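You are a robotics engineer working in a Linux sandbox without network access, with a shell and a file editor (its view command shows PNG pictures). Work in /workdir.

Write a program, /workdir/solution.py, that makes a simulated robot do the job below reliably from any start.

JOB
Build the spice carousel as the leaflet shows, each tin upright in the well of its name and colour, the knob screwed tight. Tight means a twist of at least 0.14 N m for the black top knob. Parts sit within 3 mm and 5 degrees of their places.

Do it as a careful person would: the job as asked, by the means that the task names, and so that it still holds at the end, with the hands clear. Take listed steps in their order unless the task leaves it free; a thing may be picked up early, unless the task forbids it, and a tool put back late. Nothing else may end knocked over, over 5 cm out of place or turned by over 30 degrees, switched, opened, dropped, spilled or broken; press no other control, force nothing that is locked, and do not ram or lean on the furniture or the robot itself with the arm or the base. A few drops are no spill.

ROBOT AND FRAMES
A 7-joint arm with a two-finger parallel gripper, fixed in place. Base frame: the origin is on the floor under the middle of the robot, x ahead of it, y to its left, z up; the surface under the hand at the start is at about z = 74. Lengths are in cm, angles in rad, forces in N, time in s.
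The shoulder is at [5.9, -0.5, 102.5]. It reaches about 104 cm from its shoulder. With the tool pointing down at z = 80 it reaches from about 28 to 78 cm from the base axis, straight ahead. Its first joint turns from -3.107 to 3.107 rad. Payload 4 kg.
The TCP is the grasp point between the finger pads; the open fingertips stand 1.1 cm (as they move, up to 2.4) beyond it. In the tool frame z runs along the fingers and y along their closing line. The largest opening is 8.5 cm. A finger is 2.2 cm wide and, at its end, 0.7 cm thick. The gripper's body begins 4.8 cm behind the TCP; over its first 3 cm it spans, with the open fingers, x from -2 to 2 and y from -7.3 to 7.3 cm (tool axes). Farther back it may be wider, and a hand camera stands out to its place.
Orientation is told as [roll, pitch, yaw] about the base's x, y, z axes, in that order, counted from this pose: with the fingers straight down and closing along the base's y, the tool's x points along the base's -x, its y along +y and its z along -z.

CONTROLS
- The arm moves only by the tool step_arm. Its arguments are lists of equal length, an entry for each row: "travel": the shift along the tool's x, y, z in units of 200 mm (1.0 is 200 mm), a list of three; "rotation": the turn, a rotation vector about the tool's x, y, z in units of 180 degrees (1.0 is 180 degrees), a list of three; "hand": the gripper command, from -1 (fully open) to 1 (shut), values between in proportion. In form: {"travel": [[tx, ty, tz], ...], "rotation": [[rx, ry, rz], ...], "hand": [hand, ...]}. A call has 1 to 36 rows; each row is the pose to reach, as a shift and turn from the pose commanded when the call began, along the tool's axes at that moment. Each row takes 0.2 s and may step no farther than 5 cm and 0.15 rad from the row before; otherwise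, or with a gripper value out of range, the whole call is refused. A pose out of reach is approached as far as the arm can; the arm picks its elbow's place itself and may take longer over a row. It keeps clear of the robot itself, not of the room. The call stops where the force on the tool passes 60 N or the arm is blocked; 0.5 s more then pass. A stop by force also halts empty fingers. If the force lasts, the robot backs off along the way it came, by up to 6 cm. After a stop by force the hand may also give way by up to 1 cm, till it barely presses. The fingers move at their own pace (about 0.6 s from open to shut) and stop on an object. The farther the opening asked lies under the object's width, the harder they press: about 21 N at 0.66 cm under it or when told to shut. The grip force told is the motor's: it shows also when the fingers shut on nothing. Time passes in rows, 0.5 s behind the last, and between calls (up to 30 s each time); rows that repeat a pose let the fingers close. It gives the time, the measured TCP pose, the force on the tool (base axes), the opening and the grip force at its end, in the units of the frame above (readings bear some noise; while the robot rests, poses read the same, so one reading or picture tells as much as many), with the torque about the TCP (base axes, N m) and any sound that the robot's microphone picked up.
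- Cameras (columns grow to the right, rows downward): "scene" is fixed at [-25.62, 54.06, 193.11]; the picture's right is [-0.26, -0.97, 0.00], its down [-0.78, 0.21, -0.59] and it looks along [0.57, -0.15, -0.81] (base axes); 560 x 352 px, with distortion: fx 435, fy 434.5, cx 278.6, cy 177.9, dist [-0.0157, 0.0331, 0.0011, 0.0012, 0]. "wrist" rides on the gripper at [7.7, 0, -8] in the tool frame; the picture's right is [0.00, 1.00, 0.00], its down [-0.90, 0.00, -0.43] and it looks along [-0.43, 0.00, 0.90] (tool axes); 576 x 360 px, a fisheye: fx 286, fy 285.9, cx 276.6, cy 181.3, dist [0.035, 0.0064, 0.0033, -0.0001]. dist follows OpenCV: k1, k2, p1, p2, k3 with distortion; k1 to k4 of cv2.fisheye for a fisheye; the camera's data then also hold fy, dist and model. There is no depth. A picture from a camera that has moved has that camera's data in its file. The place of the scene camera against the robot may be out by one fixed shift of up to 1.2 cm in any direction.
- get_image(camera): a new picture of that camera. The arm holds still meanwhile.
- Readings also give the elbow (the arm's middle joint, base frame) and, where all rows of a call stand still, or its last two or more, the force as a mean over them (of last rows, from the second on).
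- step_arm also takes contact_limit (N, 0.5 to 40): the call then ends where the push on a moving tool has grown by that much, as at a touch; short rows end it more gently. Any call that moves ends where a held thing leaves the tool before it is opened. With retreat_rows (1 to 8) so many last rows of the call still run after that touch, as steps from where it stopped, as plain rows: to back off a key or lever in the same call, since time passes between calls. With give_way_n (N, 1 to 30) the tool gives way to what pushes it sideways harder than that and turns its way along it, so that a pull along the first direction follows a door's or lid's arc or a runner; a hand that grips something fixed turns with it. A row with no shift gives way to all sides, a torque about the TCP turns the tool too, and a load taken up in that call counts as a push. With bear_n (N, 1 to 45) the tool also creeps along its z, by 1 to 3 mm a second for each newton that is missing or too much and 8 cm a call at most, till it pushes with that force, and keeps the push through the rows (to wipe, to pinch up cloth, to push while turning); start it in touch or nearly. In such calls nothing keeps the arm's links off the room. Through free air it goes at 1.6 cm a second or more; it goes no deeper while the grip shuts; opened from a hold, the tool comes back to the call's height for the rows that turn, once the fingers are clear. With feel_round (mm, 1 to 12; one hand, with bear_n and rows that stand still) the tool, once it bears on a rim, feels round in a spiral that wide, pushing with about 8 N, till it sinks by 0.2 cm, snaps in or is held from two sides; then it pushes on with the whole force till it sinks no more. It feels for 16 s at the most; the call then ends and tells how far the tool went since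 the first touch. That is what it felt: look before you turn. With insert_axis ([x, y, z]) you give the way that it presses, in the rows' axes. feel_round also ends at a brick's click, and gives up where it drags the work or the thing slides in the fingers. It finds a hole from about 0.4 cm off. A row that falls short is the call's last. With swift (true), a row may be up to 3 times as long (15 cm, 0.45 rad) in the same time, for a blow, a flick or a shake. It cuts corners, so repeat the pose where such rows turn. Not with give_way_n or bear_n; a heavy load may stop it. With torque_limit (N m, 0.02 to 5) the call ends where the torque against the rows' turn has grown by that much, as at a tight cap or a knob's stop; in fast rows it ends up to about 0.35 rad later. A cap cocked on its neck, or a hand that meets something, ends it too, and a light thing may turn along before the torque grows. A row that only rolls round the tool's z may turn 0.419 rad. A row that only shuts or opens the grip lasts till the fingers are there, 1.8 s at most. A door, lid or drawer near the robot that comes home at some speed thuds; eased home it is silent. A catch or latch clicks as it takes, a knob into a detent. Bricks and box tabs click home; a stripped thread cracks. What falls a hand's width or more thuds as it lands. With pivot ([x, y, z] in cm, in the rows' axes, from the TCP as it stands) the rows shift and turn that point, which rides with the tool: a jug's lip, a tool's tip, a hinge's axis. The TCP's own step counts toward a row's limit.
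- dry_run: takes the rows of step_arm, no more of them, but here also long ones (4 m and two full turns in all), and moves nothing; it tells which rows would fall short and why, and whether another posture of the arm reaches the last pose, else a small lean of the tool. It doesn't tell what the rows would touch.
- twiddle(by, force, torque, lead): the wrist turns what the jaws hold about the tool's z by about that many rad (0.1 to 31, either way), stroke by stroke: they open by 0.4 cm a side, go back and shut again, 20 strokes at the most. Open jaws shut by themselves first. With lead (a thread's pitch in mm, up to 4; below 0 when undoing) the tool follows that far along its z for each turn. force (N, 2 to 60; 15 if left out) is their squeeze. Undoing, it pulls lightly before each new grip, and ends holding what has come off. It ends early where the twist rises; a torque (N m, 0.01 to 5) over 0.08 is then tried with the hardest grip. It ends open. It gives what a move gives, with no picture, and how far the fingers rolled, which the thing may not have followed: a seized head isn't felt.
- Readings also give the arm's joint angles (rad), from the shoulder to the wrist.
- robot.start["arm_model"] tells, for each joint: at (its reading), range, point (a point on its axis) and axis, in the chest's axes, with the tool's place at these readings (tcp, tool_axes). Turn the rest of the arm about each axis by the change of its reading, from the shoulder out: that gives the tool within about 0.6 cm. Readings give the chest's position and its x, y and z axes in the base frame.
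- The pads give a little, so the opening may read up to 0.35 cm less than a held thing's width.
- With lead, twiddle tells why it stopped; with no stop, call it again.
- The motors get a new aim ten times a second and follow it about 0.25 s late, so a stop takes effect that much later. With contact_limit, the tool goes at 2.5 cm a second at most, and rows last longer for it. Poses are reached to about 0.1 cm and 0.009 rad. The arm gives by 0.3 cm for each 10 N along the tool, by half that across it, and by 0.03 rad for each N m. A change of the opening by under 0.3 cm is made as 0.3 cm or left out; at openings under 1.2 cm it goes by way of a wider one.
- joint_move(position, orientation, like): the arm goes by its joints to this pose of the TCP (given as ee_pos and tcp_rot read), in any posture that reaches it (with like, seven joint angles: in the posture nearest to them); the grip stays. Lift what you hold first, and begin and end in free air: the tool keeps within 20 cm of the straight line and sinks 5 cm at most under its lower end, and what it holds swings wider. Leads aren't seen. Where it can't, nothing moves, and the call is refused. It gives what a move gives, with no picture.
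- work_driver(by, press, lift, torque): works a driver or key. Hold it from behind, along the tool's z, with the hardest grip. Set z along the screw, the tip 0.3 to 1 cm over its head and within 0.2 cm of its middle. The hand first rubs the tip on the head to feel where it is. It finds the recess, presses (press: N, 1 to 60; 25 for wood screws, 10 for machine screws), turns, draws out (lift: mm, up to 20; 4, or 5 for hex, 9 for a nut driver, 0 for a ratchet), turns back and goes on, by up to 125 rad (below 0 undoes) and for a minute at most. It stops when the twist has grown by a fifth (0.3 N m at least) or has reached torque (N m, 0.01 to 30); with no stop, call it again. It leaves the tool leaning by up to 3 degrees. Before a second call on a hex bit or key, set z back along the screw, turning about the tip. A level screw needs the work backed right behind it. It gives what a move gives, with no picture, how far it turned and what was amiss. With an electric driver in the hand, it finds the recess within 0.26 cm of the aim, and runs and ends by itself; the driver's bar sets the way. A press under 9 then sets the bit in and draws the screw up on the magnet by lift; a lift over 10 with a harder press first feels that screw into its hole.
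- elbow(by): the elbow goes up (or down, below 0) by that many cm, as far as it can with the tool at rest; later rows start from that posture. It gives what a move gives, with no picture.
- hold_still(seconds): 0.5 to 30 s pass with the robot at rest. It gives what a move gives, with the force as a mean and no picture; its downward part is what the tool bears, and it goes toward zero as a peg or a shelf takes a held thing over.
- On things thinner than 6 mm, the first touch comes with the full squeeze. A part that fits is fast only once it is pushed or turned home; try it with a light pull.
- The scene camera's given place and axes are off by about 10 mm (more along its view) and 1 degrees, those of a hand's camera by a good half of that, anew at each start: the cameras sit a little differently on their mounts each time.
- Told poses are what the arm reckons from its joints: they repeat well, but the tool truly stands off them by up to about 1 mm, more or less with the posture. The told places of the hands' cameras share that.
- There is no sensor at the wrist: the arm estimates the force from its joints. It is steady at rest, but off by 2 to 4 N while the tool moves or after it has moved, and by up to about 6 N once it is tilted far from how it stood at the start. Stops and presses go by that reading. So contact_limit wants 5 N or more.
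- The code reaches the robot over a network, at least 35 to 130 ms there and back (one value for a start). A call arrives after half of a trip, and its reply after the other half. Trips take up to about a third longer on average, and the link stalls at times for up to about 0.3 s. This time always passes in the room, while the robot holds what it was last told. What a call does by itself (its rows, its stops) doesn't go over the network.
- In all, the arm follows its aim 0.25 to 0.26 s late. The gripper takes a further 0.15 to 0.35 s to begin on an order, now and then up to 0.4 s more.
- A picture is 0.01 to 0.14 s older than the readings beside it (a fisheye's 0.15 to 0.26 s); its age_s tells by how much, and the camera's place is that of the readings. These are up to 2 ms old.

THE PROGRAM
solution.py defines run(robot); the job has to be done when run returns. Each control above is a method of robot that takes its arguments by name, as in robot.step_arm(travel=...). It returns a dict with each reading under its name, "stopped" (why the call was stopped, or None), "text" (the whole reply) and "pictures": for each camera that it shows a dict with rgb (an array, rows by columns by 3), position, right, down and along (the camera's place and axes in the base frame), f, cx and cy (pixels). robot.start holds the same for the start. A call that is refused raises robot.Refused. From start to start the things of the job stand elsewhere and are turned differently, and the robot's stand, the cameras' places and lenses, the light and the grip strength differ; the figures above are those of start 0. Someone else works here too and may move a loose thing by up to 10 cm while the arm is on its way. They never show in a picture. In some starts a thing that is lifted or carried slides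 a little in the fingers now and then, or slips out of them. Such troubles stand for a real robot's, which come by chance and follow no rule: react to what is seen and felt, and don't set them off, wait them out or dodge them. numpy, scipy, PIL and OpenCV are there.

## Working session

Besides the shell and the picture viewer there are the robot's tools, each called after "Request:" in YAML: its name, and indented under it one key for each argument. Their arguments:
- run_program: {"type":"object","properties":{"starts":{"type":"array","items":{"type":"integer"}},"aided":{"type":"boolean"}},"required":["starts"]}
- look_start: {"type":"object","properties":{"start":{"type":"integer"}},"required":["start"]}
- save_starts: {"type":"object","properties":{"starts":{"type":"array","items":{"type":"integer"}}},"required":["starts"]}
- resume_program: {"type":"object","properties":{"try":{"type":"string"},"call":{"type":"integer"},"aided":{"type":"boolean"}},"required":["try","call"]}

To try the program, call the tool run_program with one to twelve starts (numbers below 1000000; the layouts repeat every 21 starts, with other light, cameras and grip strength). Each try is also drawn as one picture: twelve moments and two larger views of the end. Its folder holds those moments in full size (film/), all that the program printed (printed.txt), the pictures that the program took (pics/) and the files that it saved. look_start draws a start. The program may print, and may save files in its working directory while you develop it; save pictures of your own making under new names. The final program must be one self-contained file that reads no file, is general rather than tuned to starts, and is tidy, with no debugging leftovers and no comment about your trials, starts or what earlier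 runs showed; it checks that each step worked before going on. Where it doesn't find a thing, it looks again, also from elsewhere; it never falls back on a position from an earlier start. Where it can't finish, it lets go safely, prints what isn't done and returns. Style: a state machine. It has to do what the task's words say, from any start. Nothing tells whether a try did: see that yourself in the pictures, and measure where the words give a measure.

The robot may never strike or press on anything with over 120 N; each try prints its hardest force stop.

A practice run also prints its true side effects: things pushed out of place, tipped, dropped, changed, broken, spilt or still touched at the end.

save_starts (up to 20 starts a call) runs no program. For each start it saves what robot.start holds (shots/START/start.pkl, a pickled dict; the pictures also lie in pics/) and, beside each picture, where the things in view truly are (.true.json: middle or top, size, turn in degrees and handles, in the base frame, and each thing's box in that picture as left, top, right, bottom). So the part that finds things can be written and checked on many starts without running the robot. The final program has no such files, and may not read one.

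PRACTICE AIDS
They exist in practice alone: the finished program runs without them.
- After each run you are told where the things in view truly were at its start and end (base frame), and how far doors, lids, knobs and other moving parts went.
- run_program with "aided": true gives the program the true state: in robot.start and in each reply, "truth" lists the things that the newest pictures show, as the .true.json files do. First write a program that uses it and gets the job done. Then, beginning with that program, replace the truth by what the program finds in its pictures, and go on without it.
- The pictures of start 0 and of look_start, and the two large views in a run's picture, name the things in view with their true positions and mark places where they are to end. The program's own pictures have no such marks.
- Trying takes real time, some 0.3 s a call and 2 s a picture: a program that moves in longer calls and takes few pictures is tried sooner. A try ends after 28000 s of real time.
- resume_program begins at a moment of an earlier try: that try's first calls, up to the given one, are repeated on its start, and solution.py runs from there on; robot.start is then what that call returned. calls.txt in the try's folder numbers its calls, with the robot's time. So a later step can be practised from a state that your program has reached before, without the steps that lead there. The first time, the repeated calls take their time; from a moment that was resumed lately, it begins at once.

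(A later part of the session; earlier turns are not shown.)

```bash
cd /workdir; cat src/c_pic.py src/d_find.py
```

```text
# ---------------------------------------------------------------- pictures


def hand_boxes(opening):
    """The hand as boxes in tool axes, mirrored in y: lower and upper corners."""
    inner, tip = opening / 2, fingertip(opening)
    return np.array([
        [[-1.1, inner, tip - 3.8], [1.1, inner + 0.75, tip]],               # pad
        [[-0.8, inner, tip - 3.8], [0.8, inner + 1.3, tip - 0.8]],          # finger
        [[-1.9, max(inner - 1, 1.2), -4.8], [1.9, inner + 1.6, tip - 3.7]],  # inner link
        [[-1.5, inner, -4.8], [1.5, inner + 3.3, tip - 3.7]],               # outer link
        [[-1.5, 0, -9.0], [1.5, 5.7 + 0.19 * opening, -4.8]],
        [[-2.0, 0, -10.3], [2.0, 4.2, -4.8]],                               # palm
        [[-3.0, 0, -10.3], [3.0, 3.3, -8.3]],
        [[-5.3, 0, -12.2], [-2.9, 1.6, -8.3]],                              # block on the back
        [[3.5, 0, -13.0], [7.0, 0.9, -10.0]],                               # bracket
        [[6.3, 0, -11.8], [9.4, 1.3, -8.3]],                                # camera
        [[3.0, 0, -18.0], [7.7, 4.8, -13.7]],                               # housing on the wrist
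    ])


class Picture:
    """A picture of the wrist camera. mount corrects the camera's told place and axes."""

    def __init__(self, data, mount):
        self.rgb = cv2.GaussianBlur(data["rgb"].astype(np.float32), (0, 0), 0.6)
        self.focal = np.array([data["f"], data["fy"]])
        self.middle = np.array([data["cx"], data["cy"]])
        self.distortion = np.array(data["dist"], float)
        self.told_place = np.array(data["position"], float)
        self.told_axes = Rotation.from_matrix(
            np.array([data["right"], data["down"], data["along"]]).T).as_matrix()
        self.remount(mount)
        rows, columns = np.indices(self.rgb.shape[:2])
        in_lens = np.hypot(columns - self.middle[0], rows - self.middle[1]) < 315
        self.veil = np.where(in_lens, 0, np.inf).astype(np.float32)    # what lies lower is hidden

    def remount(self, mount):
        self.place = self.told_place + self.told_axes @ mount[:3]
        self.axes = self.told_axes @ Rotation.from_rotvec(mount[3:]).as_matrix()

    def hide(self, points):
        """Leaves out of account what lies behind a convex body, but not its own top."""
        hull = cv2.convexHull(self.pixels(points).astype(np.int32))
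        shadow = cv2.fillConvexPoly(np.zeros_like(self.veil), hull, points[:, 2].max() - 0.6)
        self.veil = np.maximum(self.veil, shadow)

    def without(self, bodies):
        """A copy in which these bodies hide what is behind them as well."""
        other = copy(self)
        for points in bodies:
            other.hide(points)
        return other

    def hide_fingers(self, opening):
        s, c = np.sin(CAMERA_TILT), np.cos(CAMERA_TILT)
        tool = self.told_axes @ np.array([[0, -c, -s], [1, 0, 0], [0, -s, c]]).T
        tcp = self.told_place - tool @ CAMERA_PLACE
        shares = np.indices((4, 4, 4)).reshape(3, -1).T / 3
        for low, high in hand_boxes(opening)[:6]:
            for side in (1, -1):
                points = (low - 0.1 + (high - low + 0.2) * shares) * [1, side, 1]
                self.hide(tcp + points @ tool.T)

    def pixels(self, points):
        local = (points - self.place) @ self.axes
        off_axis = np.hypot(local[..., 0], local[..., 1]) + 1e-9
        angle = np.arctan2(off_axis, local[..., 2])
        bent = angle * np.polyval(np.append(self.distortion[::-1], 1), np.minimum(angle, 1.6) ** 2)
        return local[..., :2] * (bent / off_axis)[..., None] * self.focal + self.middle

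    def sample(self, pixels, heights):
        """The colours at a 2-D array of pixels, and whether what is so high is in sight there."""
        pixels = pixels.astype(np.float32)
        rgb = cv2.remap(self.rgb, pixels, None, cv2.INTER_CUBIC, borderMode=cv2.BORDER_REPLICATE)
        veil = cv2.remap(self.veil, pixels, None, cv2.INTER_NEAREST, borderValue=np.inf)
        return np.maximum(rgb, 0), heights > veil

    def colours(self, points):
        return self.sample(self.pixels(points), points[..., 2])

    def contrast(self, points):
        """How much the colour changes (up to 1) across the outline of a convex body, summed over
        what shows of it; and the length of that, in pixels."""
        corners = cv2.convexHull(self.pixels(points).astype(np.float32))[:, 0]
        sides = np.roll(corners, -1, axis=0) - corners
        lengths = np.hypot(*sides.T)
        line = corners + np.linspace(0.05, 0.95, 10)[:, None, None] * sides
        across = sides[:, ::-1] * [1, -1] / lengths[:, None]
        (inner, seen), (outer, _) = (self.sample(line + side * across, points[:, 2].mean())
                                     for side in (-1, 1))
        change = np.linalg.norm(np.log((inner + 25) / (outer + 25)), axis=2)
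        return np.sum(change / (change + 0.1) * seen * lengths) / 10, np.sum(seen * lengths) / 10

    def pixel_size(self, point):
        return np.linalg.norm(point - self.place) / self.focal[0]

    def edge_rays(self, circle, span):
        """Rays, in the camera's axes, through the strongest edge within span of a circle.
        Also gives the number of places at which an edge was due."""
        turns = np.linspace(0, 2 * np.pi, int(24 + 12 * circle.radius), endpoint=False)
        outward, sight = heading(turns) @ circle.axes.T, self.place - circle.centre
        over = sight @ circle.axes[:, 2]
        outward = outward[circle.side * (outward @ sight - circle.radius) / over > -0.02]
        if len(outward) < 4:
            return np.zeros((0, 3)), 0
        step = self.pixel_size(circle.centre) / 2
        count = int(span / step) + 3
        radii = circle.radius + step * np.arange(-count, count + 1)
        rgb, seen = self.colours(circle.centre + outward[:, None] * radii[None, :, None])
        slope = np.linalg.norm(rgb[:, 2:] - rgb[:, :-2], axis=2)
        peak = slope[:, 1:-1].argmax(1) + 1
        before, top, after = (slope[np.arange(len(peak)), peak + k] for k in (-1, 0, 1))
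        found = seen.all(1) & (top > 5) & (top > before) & (top > after)
        shift = 0.5 * (after - before) / np.maximum(2 * top - before - after, 1e-6)
        points = circle.centre + outward * (radii[peak + 1] + shift * step)[:, None]
        return (points[found] - self.place) @ self.axes, int(seen.all(1).sum())

    def misses(self, rays, circle):
        """By how many pixels the rays pass outside the circle."""
        rays, eye = rays @ self.axes.T @ circle.axes, (self.place - circle.centre) @ circle.axes
        off = eye[:2] - rays[:, :2] * (eye[2] / rays[:, 2:])
        return (np.hypot(*off.T) - circle.radius) / self.pixel_size(circle.centre)


@dataclass
class Circle:
    centre: np.ndarray
    radius: float
    side: int
    axes: np.ndarray = field(default_factory=lambda: np.eye(3))


def well_centres(x, y, spin, z):
    return np.array([x, y, z]) + WELL_CIRCLE * heading(spin - np.arange(6) * np.pi / 3)


def foot_outline(pose):
    return [Circle(at_height(pose, FOOT_TOP), FOOT_RADIUS, FAR_SIDE)]


def part_outline(kind, base, axes=np.eye(3)):
    """The edges of a part. A turntable's first well lies along the first of the axes."""
    def circle(radius, height, side, offset=np.zeros(3)):
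        return Circle(base + axes @ (offset + height * UP), radius, side, axes)

    wells = well_centres(0, 0, 0, 0) if kind == "turntable" else ()
    return ([circle(*edge) for edge in SHAPES[kind].edges]
            + [circle(WELL_RADIUS, PLATE_HEIGHT, NEAR_SIDE, well) for well in wells]
            + [circle(WELL_RADIUS - 0.06, WELL_FLOOR, FAR_SIDE, well) for well in wells])


def turntable_outline(pose, base=TABLE):
    return part_outline("turntable", at_height(pose, base), about_z(pose[2]))


@dataclass
class Fit:
    pose: np.ndarray
    agreeing: int       # edges found on the outline
    due: int            # edges that should have shown

    @property
    def share(self):
        return self.agreeing / max(self.due, 15)


def fit_outline(pictures, outline, start, spans=(0.35, 0.15), firmness=1.0):
    """Moves outline(pose) onto the edges in the pictures; firmness holds it to the start."""
    fit = Fit(np.array(start, float), 0, 0)
    for span in spans:
        edges = [(picture, k, *picture.edge_rays(circle, span))
                 for picture in pictures for k, circle in enumerate(outline(fit.pose))]
        due = sum(edge[3] for edge in edges)
        if sum(len(edge[2]) for edge in edges) < 8:
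            return Fit(np.array(start, float), 0, due)

        def misses(trial):
            circles = outline(trial)
            return np.concatenate([(trial - start) * firmness] + [
                picture.misses(rays, circles[k]) for picture, k, rays, _ in edges if len(rays)])

        best = least_squares(misses, fit.pose, loss="cauchy", f_scale=0.6, max_nfev=25)
        fit = Fit(best.x, int(np.sum(np.abs(best.fun[len(start):]) < 1)), due)
    return fit


def best_fit(pictures, outline, starts, **options):
    """The best fit from several starts; the first of them is given a slight lead."""
    fits = [fit_outline(pictures, outline, np.array(start, float), **options) for start in starts]
    return max(fits, key=lambda fit: fit.share + 0.06 * (fit is fits[0]))


def starts_round(pose, slack):
    """A pose of x, y and a turn, and four others beside it."""
    return [pose, *(pose + slack * heading(np.arange(4) * np.pi / 2))]


def steepness(picture, point):
    sight = picture.place - point
    return sight[..., 2] / np.linalg.norm(sight, axis=-1)


def steepest(pictures, point, count):
    return sorted(pictures, key=lambda picture: -steepness(picture, point))[:count]


class Plan:
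    """A level grid round a point, onto which pictures are laid."""

    def __init__(self, centre, half, pitch):
        self.pitch = pitch
        ticks = pitch * np.arange(-int(half / pitch), int(half / pitch) + 1)
        self.xy = np.stack(np.meshgrid(centre[0] + ticks, centre[1] + ticks, indexing="ij"), -1)

    def at(self, z):
        return np.dstack([self.xy, np.full(self.xy.shape[:2], z)])

    def lay(self, picture, z):
        return picture.colours(self.at(z))

    def grain(self, pictures, z):
        """The edges at a height, as cosine and sine of twice their direction, each up to 1.
        It is a mean over the pictures, in which steep views count most."""
        total, weights = np.zeros((2, *self.xy.shape[:2]), np.float32), 1e-5
        for picture in pictures:
            rgb, seen = self.lay(picture, z)
            rgb = cv2.GaussianBlur(np.log(rgb + 25), (0, 0), 0.8)
            dx, dy = np.gradient(rgb, axis=(0, 1))
            energy = (dx * dx + dy * dy).sum(2) + 0.025 ** 2
            weight = seen * steepness(picture, self.at(z)) ** 12
            total += weight / energy * [(dy * dy - dx * dx).sum(2), -2 * (dx * dy).sum(2)]
            weights += weight
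        return total / weights

    def likeness(self, grain, corners):
        """For each cell: how well the edges follow a closed line with these corners round it."""
        sides = np.roll(corners, -1, axis=0) - corners
        lengths, twice = np.hypot(*sides.T), 2 * bearing(sides.T)
        points = corners + np.linspace(0, 1, 50)[:, None, None] * sides
        size = int(np.abs(corners).max() / self.pitch) + 3
        ticks = self.pitch * (np.arange(-size, size + 2) - 0.5)
        score = 0
        for image, wave in zip(grain, (np.cos(twice), np.sin(twice))):
            weights = np.tile(wave * lengths / lengths.sum() / 50, 50)
            kernel = np.histogram2d(*points.reshape(-1, 2).T, ticks, weights=weights)[0]
            score += cv2.filter2D(image, -1, cv2.GaussianBlur(kernel, (0, 0), 0.65),
                                  borderType=cv2.BORDER_CONSTANT)
        return score

    def roundness(self, pictures, z, radius):
        circle = radius * heading(np.linspace(0, 2 * np.pi, 72, endpoint=False))[:, :2]
        return self.likeness(self.grain(pictures, z), circle)

    def cell(self, xy):
        return tuple(np.round((xy - self.xy[0, 0]) / self.pitch).astype(int))

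    def peaks(self, score, least, spacing):
        """Local maxima of a score, the best first, as (xy, score)."""
        highest = ndimage.maximum_filter(score, 2 * int(spacing / self.pitch) + 1)
        cells = np.argwhere((score == highest) & (score > least))
        return sorted(((self.xy[i, j], float(score[i, j])) for i, j in cells), key=lambda p: -p[1])


# ---------------------------------------------------------------- finding things


def patch(picture, centre, inner, outer):
    """The median colour of a level ring-shaped patch, or None if much of it is hidden."""
    outward = heading(np.linspace(0, 2 * np.pi, 24, endpoint=False))
    rgb, seen = picture.colours(centre + outward * np.linspace(inner, outer, 4)[:, None, None])
    return np.median(rgb[seen], axis=0) if seen.mean() > 0.6 else None


def tint(rgb):
    """Red and blue against green, and brightness, all as logarithms."""
    red, green, blue = np.moveaxis(np.log(rgb + 12), -1, 0)
    return np.stack([red - green, blue - green, (red + green + blue) / 3], -1)


def find_foot(picture, near, within):
    """The middle of the marble foot: the roundest pale grey disc of its size."""
    plan = Plan(near, within + 10, 0.2)
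    for xy, _ in plan.peaks(plan.roundness([picture], FOOT_TOP, FOOT_RADIUS), 0.6, 4):
        colour = patch(picture, at_height(xy, FOOT_TOP), 2, 7)
        if colour is not None and colour.min() > 0.62 * colour.max() and colour.max() > 70:
            return xy if apart(xy, near) < within else None
    return None


def find_well_patterns(picture, near, within, base=TABLE, filled=False):
    """Poses, the best first, at which six wells and a rim show. The spin is open to 60 degrees."""
    plan = Plan(near, within + 10, 0.15)
    heights = (1.2, WELL_FLOOR + SHAPES["tin"].height) if filled else (1.2,)
    wells = np.max([plan.roundness([picture], base + z, WELL_RADIUS) for z in heights], axis=0)
    wells = ndimage.maximum_filter(wells, 2)
    rim = plan.roundness([picture], base + PLATE_HEIGHT, PLATE_RADIUS)
    spins = np.radians(np.arange(0, 60, 2))
    scores = np.array([sum(np.roll(wells, -np.round(step[:2] / plan.pitch).astype(int), (0, 1))
                           for step in well_centres(0, 0, spin, 0)) for spin in spins])
    best = spins[scores.argmax(0)]
    return [np.append(xy, best[plan.cell(xy)])
            for xy, _ in plan.peaks((scores.max(0) + 2 * rim) / 8, 0.3, 8) if apart(xy, near) < within]


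def calibrate(pictures, foot, turntables):
    """The camera's mount, the foot's place, four corrections of radii and the turntables' poses,
    from views of different yaw; also by how many pixels these miss the edges."""
    def outlines(values):
        circles = foot_outline(values[6:8])
        for pose in values[12:].reshape(-1, 3):
            circles += turntable_outline(pose)
        for k, circle in enumerate(circles):
            circle.radius += values[8 if k == 0 else 9 if circle.radius > 8 else
                                    10 if circle.side == NEAR_SIDE else 11]
        return circles

    def remount(values):
        for picture in pictures:
            picture.remount(values[:6])
        return values[:6] / [1, 1, 1, 0.02, 0.02, 0.02]

    values = np.concatenate([np.zeros(6), foot, np.zeros(4), *turntables])
    landmarks = []
    for picture in pictures:
        picture.remount(values[:6])
        sightings = [(6, FOOT_TOP, find_foot(picture, foot, 4))]
        for k, pose in enumerate(turntables):
            sightings += [(12 + 3 * k, TABLE + PLATE_HEIGHT, found)
                          for found in find_well_patterns(picture, pose, 4)[:1]]
        landmarks += [(picture, k, z, picture.pixels(at_height(xy, z)))
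                      for k, z, xy in sightings if xy is not None]

    def landmark_misses(trial):
        prior = remount(trial)
        return np.concatenate([prior, (trial - values)[6:] * 0.01] + [
            picture.pixels(at_height(trial[k:], z)) - pixel for picture, k, z, pixel in landmarks])

    values = least_squares(landmark_misses, values, loss="soft_l1").x
    for span in (0.45, 0.25, 0.15):
        remount(values)
        edges = [(picture, k, picture.edge_rays(circle, span)[0])
                 for picture in pictures for k, circle in enumerate(outlines(values))]

        def edge_misses(trial):
            prior, circles = remount(trial), outlines(trial)
            return np.concatenate([prior, trial[8:12] * 20] + [
                picture.misses(rays, circles[k]) for picture, k, rays in edges if len(rays)])

        fit = least_squares(edge_misses, values, loss="cauchy", f_scale=0.6, x_scale="jac",
                            max_nfev=12)
        values = fit.x
    remount(values)
    return values, np.median(np.abs(fit.fun))


def bench_tint(picture, xy, inner=3.5, outer=9.0):
    """The tint of the wood round a place, or None if too little of it shows."""
    outward = heading(np.linspace(0, 2 * np.pi, 32, endpoint=False))
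    rgb, seen = picture.colours(at_height(xy, TABLE)
                                + outward * np.linspace(inner, outer, 8)[:, None, None])
    tints = tint(rgb[seen])
    wood = tints[(np.abs(tints[:, 0] - 0.33) < 0.28) & (np.abs(tints[:, 1] + 0.5) < 0.4)]
    return np.median(wood, axis=0) if len(wood) > 20 else None


def face_tint(pictures, centre, face, bench=(3.5, 9.0)):
    """The tint of a level face against the bench, from the steep view with the least glare."""
    seen = []
    for picture in steepest(pictures, centre, 6):
        colour, wood = patch(picture, centre, *face), bench_tint(picture, centre, *bench)
        if colour is not None and wood is not None and (not seen or steepness(picture, centre) > 0.85):
            seen.append((colour.sum(), tint(colour) - wood))
    return min(seen[:3], key=lambda view: view[0])[1] if seen else np.full(3, 9.0)


def tint_gap(seen, name, brightness=0.6):
    return float(np.linalg.norm((seen - TINTS[name]) * [1, 1, brightness]))


def well_gaps(pictures, pose, name, base=TABLE):
    """How ill the wells' colours suit this turntable, with each of them taken for its first.
    A well shows its colour on its floor or on the lid of its tin."""
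    tints = [[face_tint(pictures, centre + z * UP, (0.6, 1.3), (9, 16)) for z in (0, 5.5)]
             for centre in well_centres(*pose, base + WELL_FLOOR)]
    gaps = np.array([[min(1, *(tint_gap(seen, spice, 0.2) for seen in well)) for spice in WELLS[name]]
                     for well in tints])
    return np.array([np.trace(np.roll(gaps, -first, axis=0)) / 6 for first in range(6)])


def match_wells(pictures, pose, name, base=TABLE):
    """How ill the colours suit this turntable at best, and its spin counted to its first well."""
    gaps = well_gaps(pictures, pose, name, base)
    return gaps.min(), wrap(pose[2] - gaps.argmin() * np.pi / 3)


def round_edges(pictures, centre, radius, within):
    """Places round a point, at its height, where the views agree on a circle: (xy, roundness)."""
    plan = Plan(centre, within + radius + 1, 0.125)
    peaks = plan.peaks(plan.roundness(pictures, centre[2], radius), 0.35, 1.5)
    return [peak for peak in peaks if apart(peak[0], centre) < within]


def lying_shapes(pictures, kind, centre, within):
    """Places round a point, at its height, where the views agree on the outline of a part that
    lies on its side: (xy, likeness, the direction from its base to its top)."""
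    half = np.array(PROFILES[kind]) - [SHAPES[kind].height / 2, 0]
    corners = np.vstack([half, half[::-1] * [1, -1]])
    plan = Plan(centre, within + 4, 0.2)
    grain = plan.grain(pictures, centre[2])
    angles = np.radians(np.arange(0, 360, 6))
    scores = np.array([plan.likeness(grain, corners @ about_z(a)[:2, :2].T) for a in angles])
    best = angles[scores.argmax(0)]
    return [(xy, score, best[plan.cell(xy)]) for xy, score in plan.peaks(scores.max(0), 0.28, 1.5)
            if apart(xy, centre) < within]


def flank(picture, part, heights):
    """The tints on the side of a part that faces the camera, by height and round it."""
    axis = part.axes[:, 2]
    facing = np.cross(axis, np.cross(picture.place - part.middle, axis))
    outward = Rotation.from_rotvec(np.outer(np.linspace(-0.9, 0.9, 9), axis)).apply(facing)
    return tint(picture.colours(part.place + np.reshape(heights, (-1, 1, 1)) * axis
                                + part.shape.radius * outward / np.linalg.norm(facing))[0])


def resemblance(pictures, part):
    """How well the pictures show a fallen part just so: its outline and what tells its ends apart."""
    outward = heading(np.linspace(0, 2 * np.pi, 24, endpoint=False))
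    points = part.place + np.vstack([z * UP + r * outward for z, r in PROFILES[part.kind]]) @ part.axes.T
    contrast, length = np.sum([picture.contrast(points) for picture in pictures], axis=0)
    marks = []
    for picture in pictures:
        if part.kind == "tin":      # the seam of the lid is narrow, and the lower third is plain
            levels = np.median(flank(picture, part, (4.05, 4.42, 4.8, 0.6, 1.0, 1.4)), axis=1)
            seam, plain = np.linalg.norm(np.diff(levels.reshape(2, 3, 3), 2, axis=1), axis=(1, 2))
            marks.append((seam - plain) / (seam + plain + 0.2))
        elif part.kind == "collar":     # its sheen runs along it
            shade = flank(picture, part, (0.4, 1.0, 1.6))[..., 2]
            along, around = shade.std(0).mean(), shade.std(1).mean()
            marks.append((around - along) / (around + along + 0.05))
    return contrast / max(length, 100) + (0.2 * (np.mean(marks) - 0.5) if marks else 0)


def lettered(pictures, lid):
    """Whether the top of a tin shows its name, as its lid does and its bottom does not."""
    plan = Plan(lid, 1.0, 0.1)
    views = [plan.lay(picture, lid[2]) for picture in steepest(pictures, lid, 3)]
    ranges = [np.ptp(tint(rgb), axis=(0, 1)).max() for rgb, seen in views if seen.all()]
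    print("  lettered", np.round(ranges, 2))  # DEV
    return max(ranges, default=1) > 0.15


def find_leaflet(pictures, foot, along):
    """The middle and the direction of the leaflet's lower edge: paper behind it, wood in front."""
    plan = Plan(foot, 70, 0.5)
    total, weights = np.zeros(plan.xy.shape[:2]), 1e-3
    for picture in pictures:
        rgb, seen = plan.lay(picture, TABLE)
        wood = bench_tint(picture, foot, 9, 25)
        if wood is not None:
            pale = (tint(rgb) - wood) @ [1, -1, 0] < -0.25
            weight = seen * steepness(picture, plan.at(TABLE)) ** 6
            total, weights = total + weight * pale, weights + weight
    paper = (total / weights).astype(np.float32)
    offsets = Plan((0, 0), LEAFLET_WIDTH / 2 + 6, plan.pitch).xy
    best = (0.0, None, None)
    for angle in along + np.radians(np.arange(-40, 41, 2)):
        u, v = np.moveaxis(offsets @ about_z(angle)[:2, :2], -1, 0)
        beside = np.abs(u) - LEAFLET_WIDTH / 2
        behind, before = np.abs(v - 1.5) < 1.2, np.abs(v + 1.5) < 1.2
        sheet, wood = behind & (beside < 0), before & (beside < 0)
        ends = behind & (np.abs(beside - 3) < 2)
        kernel = sheet / sheet.sum() - wood / wood.sum() - 0.3 * ends / ends.sum()
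        score = cv2.filter2D(paper, -1, kernel, borderType=cv2.BORDER_CONSTANT)
        u, v = np.moveaxis((plan.xy - foot[:2]) @ about_z(angle)[:2, :2], -1, 0)
        score[(np.abs(u) > 30) | (v < 8) | (v > 50)] = 0
        cell = np.unravel_index(score.argmax(), score.shape)
        if score[cell] > best[0]:
            best = (float(score[cell]), plan.xy[cell], angle)
    return best
```

```bash
cd /workdir; cat src/e_bench.py
```

```text
# ---------------------------------------------------------------- what stands where

BENCH_REACH = 66.0      # how far from the foot parts are looked for


def cylinder(radius, height):
    """Points all over the top and the side of a cylinder that stands on the origin."""
    rings = ([(radius, z) for z in np.linspace(0, height, int(height / 1.5) + 2)]
             + [(r, height) for r in np.arange(radius - 1.2, 0, -1.2)])
    return np.vstack([z * UP + r * heading(np.linspace(0, 2 * np.pi, int(8 + 8 * r)))
                      for r, z in rings])


@dataclass(eq=False)
class Part:
    name: str
    place: np.ndarray = None    # the middle of its base; None while that is not known
    axes: np.ndarray = field(default_factory=lambda: np.eye(3))     # z runs from base to top
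    fitted: bool = False

    @classmethod
    def lying(cls, name, x, y, angle):
        """The part on its side on the bench, with its middle at x and y and its top toward angle."""
        shape = SHAPES[KINDS[name]]
        return cls(name, np.array([x, y, TABLE + shape.radius]) - shape.height / 2 * heading(angle),
                   about_z(angle) @ about_y(np.pi / 2))

    @classmethod
    def upended(cls, name, x, y, z=TABLE):
        return cls(name, np.array([x, y, z + SHAPES[KINDS[name]].height]), about_y(np.pi))

    @property
    def kind(self):
        return KINDS[self.name]

    @property
    def shape(self):
        return SHAPES[self.kind]

    @property
    def width(self):
        return PLATE_RADIUS if self.kind == "turntable" else self.shape.radius

    @property
    def spin(self):
        return bearing(self.axes[:, 0])

    @property
    def upright(self):
        return self.axes[2, 2] > 0.99

    @property
    def middle(self):
        return self.place + self.axes[:, 2] * self.shape.height / 2

    @property
    def lowest(self):
        axis = self.axes[:, 2]
        return self.middle[2] - self.width * np.hypot(*axis[:2]) - self.shape.height * abs(axis[2]) / 2

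    def put(self, like):
        self.place, self.axes = like.place, like.axes

    def moved(self, shift):
        """A copy, shifted by x and y and turned about the vertical."""
        return replace(self, place=self.place + at_height(shift, 0), axes=about_z(shift[2]) @ self.axes)

    def outline(self):
        return part_outline(self.kind, self.place, self.axes)

    def bodies(self, margin=0.0):
        """Points on the cylinders that make up the part."""
        sizes = [(self.shape.radius, self.shape.height)]
        sizes += [(PLATE_RADIUS, PLATE_HEIGHT)] * (self.kind == "turntable")
        return [self.place + cylinder(radius + margin, height) @ self.axes.T for radius, height in sizes]

    def distance(self, points):
        """How far points lie outside the cylinder that holds the whole part."""
        local = (points - self.middle) @ self.axes
        return np.hypot(np.maximum(np.hypot(local[..., 0], local[..., 1]) - self.width, 0),
                        np.maximum(np.abs(local[..., 2]) - self.shape.height / 2, 0))


@dataclass
class Sighting:
    part: Part
    sureness: float
    tint: np.ndarray

    def suits(self, name):
        """Over 0 if this may well be the part of that name. Brightness tells little of a sheen."""
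        matt = self.part.upright and self.part.kind != "sleeve"
        return self.sureness - 0.3 - max(tint_gap(self.tint, name, 0.6 if matt else 0.3), 0.1)


def settle(pictures, name, pose, start):
    """The part in the pose near a start in which it most resembles the pictures, and how well."""
    simplex = np.vstack([np.zeros(3), np.diag([0.3, 0.3, 0.1])]) + start
    best = minimize(lambda trial: -resemblance(pictures, pose(name, *trial)), start, method="Nelder-Mead",
                    options={"initial_simplex": simplex, "xatol": 0.02, "fatol": 0.01})
    return pose(name, *best.x), -best.fun


class Bench:
    """All that is known of the parts and of what is in the hand's way."""

    def __init__(self):
        self.parts = {name: Part(name) for name in KINDS}
        self.foot = None
        self.along = None       # the bench's long direction, from the pale turntable to the dark
        self.leaflet = np.zeros((0, 3))
        self.spread = None      # the area over which the parts lay at first

    def known(self, without=None):
        """The parts whose places are known, but for the one of this name."""
        return [part for part in self.parts.values() if part.place is not None and part.name != without]

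    def pending(self):
        """The parts that the leaflet's first unfinished step still lacks."""
        steps = ([self.parts[name] for name in step if not self.parts[name].fitted] for step in STEPS)
        return next((parts for parts in steps if parts), [])

    def set_leaflet(self, middle, along):
        self.along = along
        across, rise = (g.ravel() for g in np.meshgrid(np.linspace(-0.5, 0.5, 30),
                                                       np.linspace(0, 1, 20)))
        face = np.stack([across * (LEAFLET_WIDTH + 1), rise * LEAFLET_SETBACK - 0.5,
                         rise * LEAFLET_HEIGHT], -1)
        sides = [face[np.abs(across) == 0.5] * [1, 1, share] for share in np.linspace(0, 0.9, 10)]
        self.leaflet = np.vstack([face, *sides]) @ about_z(along).T + at_height(middle, TABLE)

    def bodies(self, without=None):
        return [self.foot + cylinder(FOOT_RADIUS + 0.1, FOOT_TOP - TABLE),
                *(body for part in self.known(without) for body in part.bodies())]

    def solid(self, without=None):
        """Points on everything that the hand has to keep clear of."""
        post = self.foot + cylinder(POST_RADIUS, POST_TOP - TABLE)
        return np.vstack([self.leaflet, post, *self.bodies(without)])

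    def free_radius(self, xy, without=None):
        """How far it is from a place on the bench to the nearest thing."""
        gaps = [part.distance(at_height(xy, part.middle[2])) for part in self.known(without)]
        low = self.leaflet[self.leaflet[:, 2] < TABLE + 8]
        return min(apart(xy, self.foot) - FOOT_RADIUS, *gaps, np.hypot(*(low[:, :2] - xy[:2]).T).min())

    # ---- the carousel

    def goal(self, part):
        """The part as it is to end."""
        place = at_height(self.foot, SEATS.get(part.name, 0))
        for name, spices in WELLS.items():
            if part.name in spices:
                wells = well_centres(*self.foot[:2], self.parts[name].spin, SEATS[name] + WELL_FLOOR)
                place = wells[spices.index(part.name)]
        return replace(part, place=place, axes=np.eye(3), fitted=True)

    def top_tier(self):
        """The uppermost turntable on the post, if any, and the tins that stand in it."""
        table = next((self.parts[name] for name in ("dark", "pale") if self.parts[name].fitted), None)
        return table, [self.parts[name] for name in (WELLS[table.name] if table else ())
                       if self.parts[name].fitted]

    def carousel_pose(self):
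        """The place of the post, and the spin of the top tier."""
        table, _ = self.top_tier()
        return np.array([*self.foot[:2], table.spin if table else 0.0])

    def move_carousel(self, pose):
        self.foot = at_height(pose, TABLE)
        table, _ = self.top_tier()
        if table:
            table.axes = about_z(pose[2])
        for part in self.parts.values():
            if part.fitted:
                part.place = self.goal(part).place

    def fit_carousel(self, pictures):
        """Fits the carousel's pose to the edges of the foot, or of the top tier and its tins."""
        table, tins = self.top_tier()
        pose = self.carousel_pose()
        if table is None:
            return best_fit(pictures, foot_outline, starts_round(pose, 0.5))

        def outline(trial):
            wells = dict(zip(WELLS[table.name], well_centres(*trial, table.place[2] + WELL_FLOOR)))
            return (turntable_outline(trial, table.place[2])
                    + [part_outline("tin", wells[tin.name])[0] for tin in tins])

        fitted = [body for part in self.known() if part.fitted and part.place[2] > table.place[2]
                  for body in part.bodies(0.2)]
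        pictures = [picture.without(fitted) for picture in pictures]
        fit = best_fit(pictures, outline, [pose, pose + 0.1 * UP, pose - 0.1 * UP])
        return fit if fit.share > 0.5 else best_fit(pictures, outline, starts_round(fit.pose, 0.5))

    # ---- finding things again

    def find_turntable(self, pictures, name, near, within):
        """The pose of this turntable, with its base at the height of near, or None."""
        views = steepest(pictures, near, 3)
        for pose in find_well_patterns(views[0], near, within, near[2], self.parts[name].fitted):
            gap, spin = match_wells(views, pose, name, near[2])
            if gap < 0.4:
                return np.array([*pose[:2], spin])
        return None

    def locate_carousel(self, pictures):
        table, _ = self.top_tier()
        if table:
            pose = self.find_turntable(pictures, table.name, table.place, 13)
        else:
            pose = find_foot(steepest(pictures, self.foot, 1)[0], self.foot, 13)
        if pose is None:
            raise Trouble("the carousel is not in sight")
        self.move_carousel(pose)
        self.move_carousel(self.fit_carousel(steepest(pictures, self.foot, 3)).pose)
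        for tin in self.top_tier()[1]:
            lid, floor = (max([0] + [score for _, score in round_edges(pictures, tin.place + z * UP, 2, 0.6)])
                          for z in (tin.shape.height, 0.5))
            print("  well", tin.name, round(lid, 2), round(floor, 2))  # DEV
            if floor > lid + 0.15:
                tin.place, tin.fitted = None, False

    def locate_turntable(self, pictures, table):
        """Finds a turntable that is not known to be fitted: on the bench, or on the post after all."""
        places = [] if table.place is None else [(at_height(table.place, TABLE), 13)]
        places += [(self.goal(table).place, 1)] if table in self.pending() else []
        places += [(at_height(picture.place, TABLE), 20) for picture in pictures]
        table.place = None
        for near, within in places:
            pose = self.find_turntable(pictures, table.name, near, within)
            if pose is not None and (near[2] > TABLE or apart(pose, self.foot) > FOOT_RADIUS):
                table.place, table.axes = at_height(pose, near[2]), about_z(pose[2])
                table.fitted = bool(near[2] > TABLE)
                return

    def floors(self, part):
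        """Level places besides the bench on which a dropped part may stand: middle and radius."""
        top, _ = self.top_tier()
        tables = [table for table in self.known() if table.kind == "turntable" and not table.fitted]
        floors = [] if top else [(at_height(self.foot, FOOT_TOP), FOOT_RADIUS)]
        for table in tables + ([top] if top else []):
            floors.append((table.place + PLATE_HEIGHT * UP, PLATE_RADIUS))
            floors += [(well, 0.9) for well in well_centres(*table.place[:2], table.spin,
                                                            table.place[2] + WELL_FLOOR)]
        return floors + ([(self.goal(part).place, 0.8)] if part in self.pending() else [])

    def standing(self, pictures, part, floor, within):
        """Sightings of parts like this one that stand on a floor."""
        shape = part.shape
        radius, height, _ = shape.edges[0]
        return [Sighting(Part(part.name, at_height(xy, floor[2])), roundness,
                         face_tint(pictures, at_height(xy, floor[2] + shape.height), shape.face))
                for xy, roundness in round_edges(pictures, floor + height * UP, radius, within)[:40]]

    def fallen(self, pictures, parts):
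        """Sightings of parts like these that have fallen over on the bench."""
        sightings, part, shape = [], parts[0], parts[0].shape
        for xy, _, angle in lying_shapes(pictures, part.kind, self.foot + shape.radius * UP, BENCH_REACH):
            views = steepest(pictures, at_height(xy, TABLE), 3)
            colour = face_tint(views, at_height(xy, TABLE + 1.8 * shape.radius), shape.face)
            if (min(tint_gap(colour, other.name, 0.3) for other in parts) > 0.7
                    or self.free_radius(xy) < shape.radius - 0.5):
                continue
            turns = np.arange(0, 2 * np.pi, np.pi if shape.height > 4 else np.pi / 2)
            starts = [(Part.lying, (*(xy + shift * heading(angle)[:2]), angle + turn))
                      for turn in turns for shift in (-0.5, 0.5)]
            starts += [(Part.upended, (*xy, TABLE))] if part.kind == "knob" else []
            seen, likeness = max((settle(views, part.name, *start) for start in starts),
                                 key=lambda settled: settled[1])
            plain = at_height(seen.place + seen.axes[:, 2], 2 * seen.middle[2] - TABLE)
            sightings.append(Sighting(seen, likeness - 0.15, face_tint(views, plain, (0.1, 0.6))))
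            if len(sightings) == 30:
                break
        return sightings

    def vacant(self, part):
        """Whether no known thing takes up the room that this part would need."""
        if part.lowest < TABLE + 0.3:
            return self.free_radius(part.middle) > part.shape.radius - 0.5
        return all(other.distance(part.middle) > part.shape.radius - 0.5 for other in self.known()
                   if other.kind != "turntable" and other.middle[2] > part.lowest)

    def assign(self, parts, sightings):
        """Gives each of these parts of one kind the sighting that suits it best, if any does."""
        costs = np.zeros((len(parts), len(sightings) + len(parts)))
        for column, sighting in enumerate(sightings):
            costs[:, column] = [-sighting.suits(part.name) for part in parts]
        for part, column in zip(parts, linear_sum_assignment(costs)[1]):
            part.put(sightings[column].part if column < len(sightings) else Part(part.name))

    def search(self, pictures, parts):
        """Seeks lost parts of one kind all over the bench. Once the work has begun, they may also
        have fallen over or have come down on other parts."""
        part, views = parts[0], [picture.without(self.bodies()) for picture in pictures]
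        sightings = self.standing(views, part, self.foot, BENCH_REACH)
        if self.spread:
            sightings += [seen for floor in self.floors(part) for seen in self.standing(views, part, *floor)]
            sightings += self.fallen(views, parts) if part.kind in PROFILES else []
        self.assign(parts, [sighting for sighting in sightings if self.vacant(sighting.part)])
        for tin in parts if self.spread and part.kind == "tin" else ():
            if tin.place is not None and tin.upright and not lettered(views, tin.place + tin.shape.height * UP):
                tin.put(Part.upended(tin.name, *tin.place))

    def locate(self, pictures):
        """Finds the small loose parts: where they stood, or else wherever they may be."""
        loose = [part for part in self.parts.values() if not part.fitted and part.kind != "turntable"]
        for part in loose:
            if part.place is not None:
                self.assign([part], self.standing(pictures, part, part.place, 1.0) if part.upright else [])
        for kind in SHAPES:
            lost = [part for part in loose if part.kind == kind and part.place is None]
            if lost:
                self.search(pictures, lost)
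        for part in self.pending():
            if part.place is not None and part.kind != "knob":
                part.fitted = bool(np.linalg.norm(part.place - self.goal(part).place) < 0.5)
```

```bash
cd /workdir; cat src/f_plan.py; cat dev/spy.py
```

```text
# ---------------------------------------------------------------- planning moves

HOVER = 8.0             # the hand comes down on a part from this height, and lifts it as far
PLAY, SLACK = 1.4, 0.8  # by which the jaws open wider than the part to take it, and to let it go
BODY_RADIUS, BODY_START, WRIST_RADIUS = 3.8, 10.2, 5.0
BOX_MARGINS = np.array([0.0, 0.0, 0.2, 0.2, 0.2, 0.2, 0.2, 0.3, 0.4, 0.4, 0.6])
AMPLE, SCANT = 0.35, 0.1        # room beyond those margins
CARRYING_TILT = 0.3
JOINT_LEVERS = np.array([50, 40, 20, 30, 15, 15, 8])    # about how far the hand goes for each rad

# Leans of the hand against a part, the best first: to reach far, to let the post pass by the palm,
# to stand a fallen part up, and to lay it down another way.
REACHING = np.radians([0, 10, 20, 30, 40, 50, 60])
THREADING = np.radians([0, 30, 35, 50, 55, -35, -40])
RIGHTING = np.radians([60, 50, 70, 40, 20])
LAYING = np.radians([90, 110, 130, 140, 150])


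@dataclass
class Hold:
    """How a part sits in the hand: its base and its axes, both in tool axes."""
    base: np.ndarray
    axes: np.ndarray

    @classmethod
    def touching(cls, shape, lean, height, behind, aside=0.0):
        """The pads touch at a height on the part, so far behind their ends and off their middle."""
        axes = hand_axes(0, lean).T
        contact = np.array([aside, 0.0, fingertip(2 * shape.radius) - behind])
        return cls(contact - height * axes[:, 2], axes)

    @classmethod
    def standing(cls, shape, lean):
        """The part's axis passes through the pads, on their middle line where that can be."""
        s, c = abs(np.sin(lean)), np.cos(lean)
        rise = shape.contact - shape.tips
        behind = max((rise - PAD_HALF_WIDTH * s) / c, 0.35 if s < 0.7 else 0.7)
        aside = ((rise - behind * c) / s - PAD_HALF_WIDTH) * np.sign(lean) if lean else 0.0
        return cls.touching(shape, lean, shape.contact, behind, aside)

    @classmethod
    def fallen(cls, shape, lean):
        return cls.touching(shape, lean, 0.72 * shape.height, 0.45 * shape.radius)

    def hand_on(self, part, rise=0.0):
        """The pose of the hand that holds the part like this, or of one that is so much higher."""
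        axes = part.axes @ self.axes.T
        return part.place - axes @ self.base + rise * UP, axes

    def held(self, part, position, axes):
        """The part as it is in a hand at this pose."""
        return replace(part, place=position + axes @ self.base, axes=axes @ self.axes)


@dataclass
class Way:
    """How the hand comes straight down on a place, from a posture rise above it."""
    axes: np.ndarray
    above: np.ndarray
    rise: float
    room: float

    @property
    def merit(self):
        strain = abs(self.above[4]) + abs(self.above[6]) + 4 * max(0.6 - abs(self.above[5]), 0)
        return min(self.room, 0.8) + 0.2 * min(self.room, 2.0) - 0.08 * strain


@dataclass
class Errand:
    """A plan to take a part and to leave it as target shows: fitted, or on the bench."""
    part: Part
    target: Part
    hold: Hold
    take: Way
    leave: Way


class Pilot:
    """Chooses poses and paths that keep the arm clear of the things on the bench."""

    def __init__(self, arm, bench):
        self.arm, self.bench = arm, bench

    def room(self, q, opening, points, pose=None):
        """The least distance from hand and forearm to the points and to the bench top."""
        position, axes, elbow = self.arm.pose_at(q)
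        position, axes = pose or (position, axes)
        body, wrist = (position - back * axes[:, 2] for back in (BODY_START, self.arm.hand_length))
        boxes, upward = hand_boxes(opening), axes[2] * [1, -np.sign(axes[2, 1]), 1]
        heights = position[2] + (boxes * upward).min(1).sum(1) - TABLE - BOX_MARGINS
        rooms = [3 * heights[:2].min(), heights[2:].min(), body[2] - TABLE - BODY_RADIUS,
                 wrist[2] - TABLE - WRIST_RADIUS,
                 off_segment(points, wrist + 6 * axes[:, 2], wrist).min() - WRIST_RADIUS - 0.5,
                 off_segment(points, wrist, elbow).min() - WRIST_RADIUS - 1.5]
        local = (points - position) @ axes
        local[:, 1] = np.abs(local[:, 1])
        local = local[(np.abs(local - [2, 0, -11]) < [11, 11, 17]).all(1)]
        off_body = np.hypot(np.maximum(np.hypot(local[:, 0], local[:, 1]) - BODY_RADIUS, 0),
                            np.maximum(local[:, 2] + BODY_START, 0)) - 0.3
        outside = np.maximum(np.maximum(boxes[:, 0] - local[:, None], local[:, None] - boxes[:, 1]), 0)
        off_boxes = np.linalg.norm(outside, axis=2) - BOX_MARGINS
        return min(*rooms, off_body.min(initial=3), off_boxes.min(initial=3))

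    # ---- errands

    def ways(self, part, hold, least):
        """The ways to take or leave the part where it is, with at least so much room."""
        rise, opening = HOVER, 2 * part.shape.radius + (SLACK if part.fitted else PLAY)
        if part.fitted:
            rise = 7.2 if part.kind == "tin" else POST_TOP + 2.0 - part.place[2]
        points, ways = self.bench.solid(without=part.name), []
        for yaw in np.radians(np.arange(-180, 180, 7.5)):
            position, axes = hold.hand_on(replace(part, axes=part.axes @ about_z(yaw)))
            if axes[2, 2] > -0.3 or abs(axes[2, 1]) > 0.4:
                continue
            for side in (1, -1) if axes[2, 2] > -0.999 else (1,):
                line = [self.arm.posture(position + z * UP, axes, side) for z in (0, rise / 2, rise)]
                if any(q is None for q in line) or np.abs(np.diff(line, axis=0)).max() > 0.55:
                    continue
                room = self.room(line[0], opening, points, (position, axes))
                if room > least and all(self.room(q, opening, points) > least for q in line[1:]):
                    ways.append(Way(axes, line[-1], rise, room))
        return ways

    def errands(self, part, targets, holds, least):
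        """Plans to take the part with one of these holds and to leave it as one of the targets."""
        for hold in holds:
            takes = self.ways(part, hold, least)
            for target in targets if takes else ():
                pairs = sorted(product(takes, self.ways(target, hold, least)), key=lambda pair: (
                    0.05 * np.abs(pair[0].above - pair[1].above).sum() - pair[0].merit - pair[1].merit))
                for take, leave in pairs[:3] + pairs[3::len(pairs) // 5 + 1]:
                    grip = replace(hold, axes=take.axes.T @ part.axes)
                    if self.route(take.above, leave.above, 2 * part.shape.radius, (part, grip)):
                        yield Errand(part, replace(target, axes=leave.axes @ grip.axes), grip, take, leave)

    def free_places(self, part):
        """The part as it would stand at open places within easy reach, the best first."""
        bench = self.bench
        cells = Plan(bench.foot, 60, 2.0).xy.reshape(-1, 2)
        inside = [bench.spread.find_simplex(cells + step) >= 0 for step in product((-2, 2), repeat=2)]
        reach = np.hypot(*(cells - self.arm.shoulder[:2]).T)
        rated = [(bench.free_radius(xy, part.name) - part.width, xy)
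                 for xy in cells[np.all(inside, axis=0) & (np.abs(reach - 52) < 16)]
                 if apart(xy, part.place) > 3]
        rated.sort(key=lambda r: 0.05 * apart(r[1], part.place) - min(r[0], 6))
        places = []
        for gap, xy in rated:
            if gap > 1.5 and all(apart(xy, other) > 5 for other in places):
                places.append(at_height(xy, TABLE))
        return [Part(part.name, place) for place in places[:12]]

    def fitting_errands(self, part, least):
        """Plans to fit the part, or else to bring it a step nearer to that."""
        shape, goal = part.shape, self.bench.goal(part)
        leans = {"tin": REACHING[:4], "knob": REACHING[:1]}.get(part.kind, THREADING)
        holds = [Hold.standing(shape, lean) for lean in leans]
        if part.upright:
            yield from self.errands(part, [goal], holds, least)
        final = next((hold for hold in holds if self.ways(goal, hold, least)), None)
        places = [place for place in self.free_places(part) if final and self.ways(place, final, AMPLE)]
        if part.upright:
            yield from self.errands(part, places, [Hold.standing(shape, a) for a in REACHING], least)
        else:
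            righting = [Hold.fallen(shape, lean) for lean in RIGHTING]
            yield from self.errands(part, places, righting, least)
            lying = [Part.lying(part.name, *place.place[:2], angle)
                     for place in places[:4] for angle in np.arange(8) * np.pi / 4]
            lying = [target for target in lying if self.ways(target, righting[0], AMPLE)]
            yield from self.errands(part, lying, [Hold.fallen(shape, a) for a in LAYING], least)

    def clearing_errands(self, part, least):
        """Plans to move a neighbour away from the part, the nearest first."""
        def gap(other):
            return part.distance(at_height(other.middle, part.middle[2])) - other.width

        for other in sorted(self.bench.known(without=part.name), key=gap):
            if other.upright and not other.fitted and gap(other) < 8:
                places = [place for place in self.free_places(other) if gap(place) > 8]
                holds = [Hold.standing(other.shape, lean) for lean in REACHING]
                yield from self.errands(other, places, holds, least)

    def errand(self, parts):
        """The simplest roomy plan for the first of these parts that has one, or None."""
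        return next((errand for plans in (self.fitting_errands, self.clearing_errands)
                     for part in parts for least in (AMPLE, SCANT)
                     for errand in plans(part, least)), None)

    # ---- paths

    def viewpoint(self, target, height, turn=0.0):
        """A posture from which the camera sees a place from as nearly straight above as can be."""
        azimuth = min(self.arm.azimuth(target), LEFTMOST - 0.05)
        target = self.arm.shoulder + apart(target, self.arm.shoulder) * heading(azimuth)
        for back in sorted(np.arange(-30, 61, 3), key=abs):
            slant = np.arctan2(back, height) * np.cos(turn)
            axes = hand_axes(azimuth + turn, CAMERA_TILT + slant - (0.3 if turn else 0.1))
            eye = at_height(target, TABLE + height) - back * heading(azimuth)
            position = eye - axes @ CAMERA_PLACE
            q = self.arm.posture(position, axes)
            if q is not None and abs(q[4]) < 2 and apart(position, self.arm.shoulder) > 28:
                return q
        raise Trouble("no view of a place on the bench")

    def raised(self, q, height):
        """The posture with the TCP at this height or more, the hand turned alike where it can be."""
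        position, axes, _ = self.arm.pose_at(q)
        if position[2] > height - 1:
            return q
        for inward in (0, 3, 6, 10):
            point = at_height(position, height) - inward * heading(self.arm.azimuth(position))
            lifted = self.arm.posture(point, axes, np.sign(q[5]))
            if lifted is not None and np.abs(lifted - q).max() < 1:
                return lifted
        return q - np.eye(7)[1] * (height - position[2]) / apart(position, self.arm.shoulder)

    def clearance(self, q, opening, points, load):
        """The room that arm and load leave in a posture; none if the load is tilted much."""
        position, axes, _ = self.arm.pose_at(q)
        room = min(self.room(q, opening, points), position[2] - TABLE - 4)
        if not load:
            return room
        part, hold = load
        held = hold.held(part, position, axes)
        if part.upright and held.axes[2, 2] < np.cos(CARRYING_TILT):
            return -9.0
        return min(room, held.distance(points).min(), held.lowest - TABLE)

    def route(self, start, end, opening, load=None, wanted=2.0):
        """The postures of the lowest path that leaves the room wanted, or None."""
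        points, verdicts = self.bench.solid(without=load and load[0].name), {}
        ends = [(self.arm.pose_at(q)[0], max(self.clearance(q, opening, points, load), 0.2))
                for q in (start, end)]

        def roomy(q):
            position = self.arm.pose_at(q)[0]
            needed = min(wanted, *(room + 0.1 * np.linalg.norm(position - at) for at, room in ends))
            return self.clearance(q, opening, points, load) > max(needed - 0.3, 0.05)

        def clear(a, b):
            if (*a, *b) not in verdicts:
                shares = np.linspace(0, 1, int(np.abs(b - a) @ JOINT_LEVERS / 2) + 2)[1:]
                verdicts[(*a, *b)] = all(roomy(a + (b - a) * share)
                                         for first in range(5) for share in shares[first::5])
            return verdicts[(*a, *b)]

        for height in np.arange(min(at[2] for at, _ in ends), TABLE + 55, 3.0):
            first, last = self.raised(start, height), self.raised(end, height)
            for path in ([start, last, end], [start, first, end], [start, first, last, end]):
                legs = [(a, b) for a, b in zip(path, path[1:]) if a is not b]
                if all(clear(*leg) for leg in legs):
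                    return [b for _, b in legs]
        return None

    def travel(self, q, pose=None, load=None):
        """Goes to a posture through free air; load is the part in the hand, with its hold."""
        leg = self.arm.joints, q, self.arm.opening, load
        path = self.route(*leg) or self.route(*leg, wanted=0.6)
        if not path:
            raise Trouble("no free path")
        for via in path:
            if self.arm.swing(via, pose if via is q else None):
                raise Trouble(f"stopped on the way: {self.arm.reading['stopped']}")



# ======== development hooks ========
import pickle as _pk, time as _tm, base64 as _b64, zlib as _zl, traceback as _tb
_LOG=open('log.txt','w'); _print=print
def print(*a):
    _print(*a,file=_LOG); _LOG.flush()
    if str(a[0]).startswith(('Not done','Done','CRASH','Trouble')): _print(*a)
np.set_printoptions(precision=2,suppress=True,linewidth=170)
class _Spy:
    def __init__(s,r,n=0): s.r=r; s.start=r.start; s.Refused=r.Refused; s.n=n; s.meta=[]; s.job=None; s.state=''; s.truths=[]
    def __getattr__(s,name):
        f=getattr(s.r,name)
        def call(**k):
            t=_tm.time()
            try: o=f(**k)
            except s.r.Refused as e:
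                print('   #%d REFUSED'%s.n,name,str(e)[:200]); raise
            s.n+=1
            if 'truth' in o: s.truths.append((s.n,o['truth']))
            if name=='get_image':
                j=s.job; e=j.errand
                s.meta.append(dict(n=s.n,state=s.state,part=e and e.part.name,hold=e and (e.hold.base.copy(),e.hold.axes.copy()),place=e and e.part.place,axes=e and e.part.axes,reading={a:b for a,b in j.arm.reading.items() if a not in('pictures','truth','arm_model')},mount=j.mount,foot=j.bench.foot,parts={p.name:(p.place,p.axes,p.fitted) for p in j.bench.parts.values()},cam={a:b for a,b in o['pictures'][k['camera']].items() if a!='rgb'}))
                print('   #%d picture'%s.n)
            else:
                opt={a:b for a,b in k.items() if a not in('travel','rotation','hand','position','orientation','like','insert_axis')}
                if opt or o['stopped'] or name!='step_arm':
                    txt=' | '.join(l for l in o['text'].split('\n') if not l.startswith(('clock','ee_pos','tcp_rot','force:','moment:','finger_','joint angles','elbow','chest','truth','joints allow')))
                    print('   #%d'%s.n,name,opt or '','t%.0f'%o['clock'],np.array(o['ee_pos']),'F',np.round(o['force'],1),'gap',o['finger_gap'],txt.replace('the force on the tool changed by as much as was asked; the commanded pose now lies on the row\'s line, as far along as the tool got','TOUCH')[:420])
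            return o
        return call
def _dump(j,state):
    d={k:v for k,v in j.__dict__.items() if k not in('robot','arm','pilot','views','step')}
    return _pk.dumps((_plain(d),state.__name__,j.arm.command,j.robot.n))
def _plain(v):
    if type(v).__name__ in('Part','Bench','Hold','Errand','Way'): return ('@',type(v).__name__,_plain(v.__dict__),id(v))
    if isinstance(v,Counter): return v
    if isinstance(v,Delaunay): return ('@','Delaunay',v.points)
    if isinstance(v,dict): return {k:_plain(x) for k,x in v.items() if k!='views'}
    if isinstance(v,list): return [_plain(x) for x in v]
    if callable(v): return ('@','state',v.__name__)
    return v
def _build(v,j,memo):
    if isinstance(v,Counter): return v
    if isinstance(v,tuple) and len(v)>=3 and isinstance(v[0],str) and v[0]=='@':
        if v[1]=='Delaunay': return Delaunay(v[2])
        if v[1]=='state': return getattr(j,v[2])
        if v[3] in memo: return memo[v[3]]
        o=Bench() if v[1]=='Bench' else object.__new__(globals()[v[1]]); o.__dict__.update(_build(v[2],j,memo))
        memo[v[3]]=o
        return o
    if isinstance(v,dict): return {k:_build(x,j,memo) for k,x in v.items()}
    if isinstance(v,list): return [_build(x,j,memo) for x in v]
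    return v
_RESUME=None
_HOOK=None
def run(robot):
    spy=_Spy(robot); t0=_tm.time(); states={}
    if _RESUME:
        d,name,cmd,n,model=_pk.loads(_zl.decompress(_b64.b64decode(_RESUME)))
        spy.start=dict(spy.start); spy.start.update(model); spy.n=n
    j=Job(spy); spy.job=j; first=j.find_foot
    if _RESUME:
        j.__dict__.update(_build(d,j,{})); j.pilot=Pilot(j.arm,j.bench); j.arm.command=cmd; first=getattr(j,name); j.views=[]
        spy.n-=1; j.arm.note(spy.hold_still(seconds=.5))
    model={k:spy.start[k] for k in('arm_model','chest position')}
    def step(state):
        spy.state=state.__name__; e=j.errand
        print('== %s after #%d'%(state.__name__,spy.n),(e.part.name,round(np.degrees(np.arctan2(e.hold.axes[0,2],-e.hold.axes[2,2]))),'' if e.target.fitted else 'ferry') if e and state.__name__!='choose' else '','%.0fs'%(_tm.time()-t0))
        states[spy.n]=_pk.loads(_dump(j,state))+(model,)
        if _HOOK:
            r=_HOOK(j,state)
            if r is not False: return r
        return state()
    j.step=step
    try: j.run(first)
    except Exception: print('CRASH',_tb.format_exc()[-1500:])
    print('Done in %.0f s, %d calls, fitted %d'%(_tm.time()-t0,spy.n,sum(p.fitted for p in j.bench.parts.values())))
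    _pk.dump(dict(meta=spy.meta,states=states,truths=spy.truths),open('meta.pkl','wb'))
```

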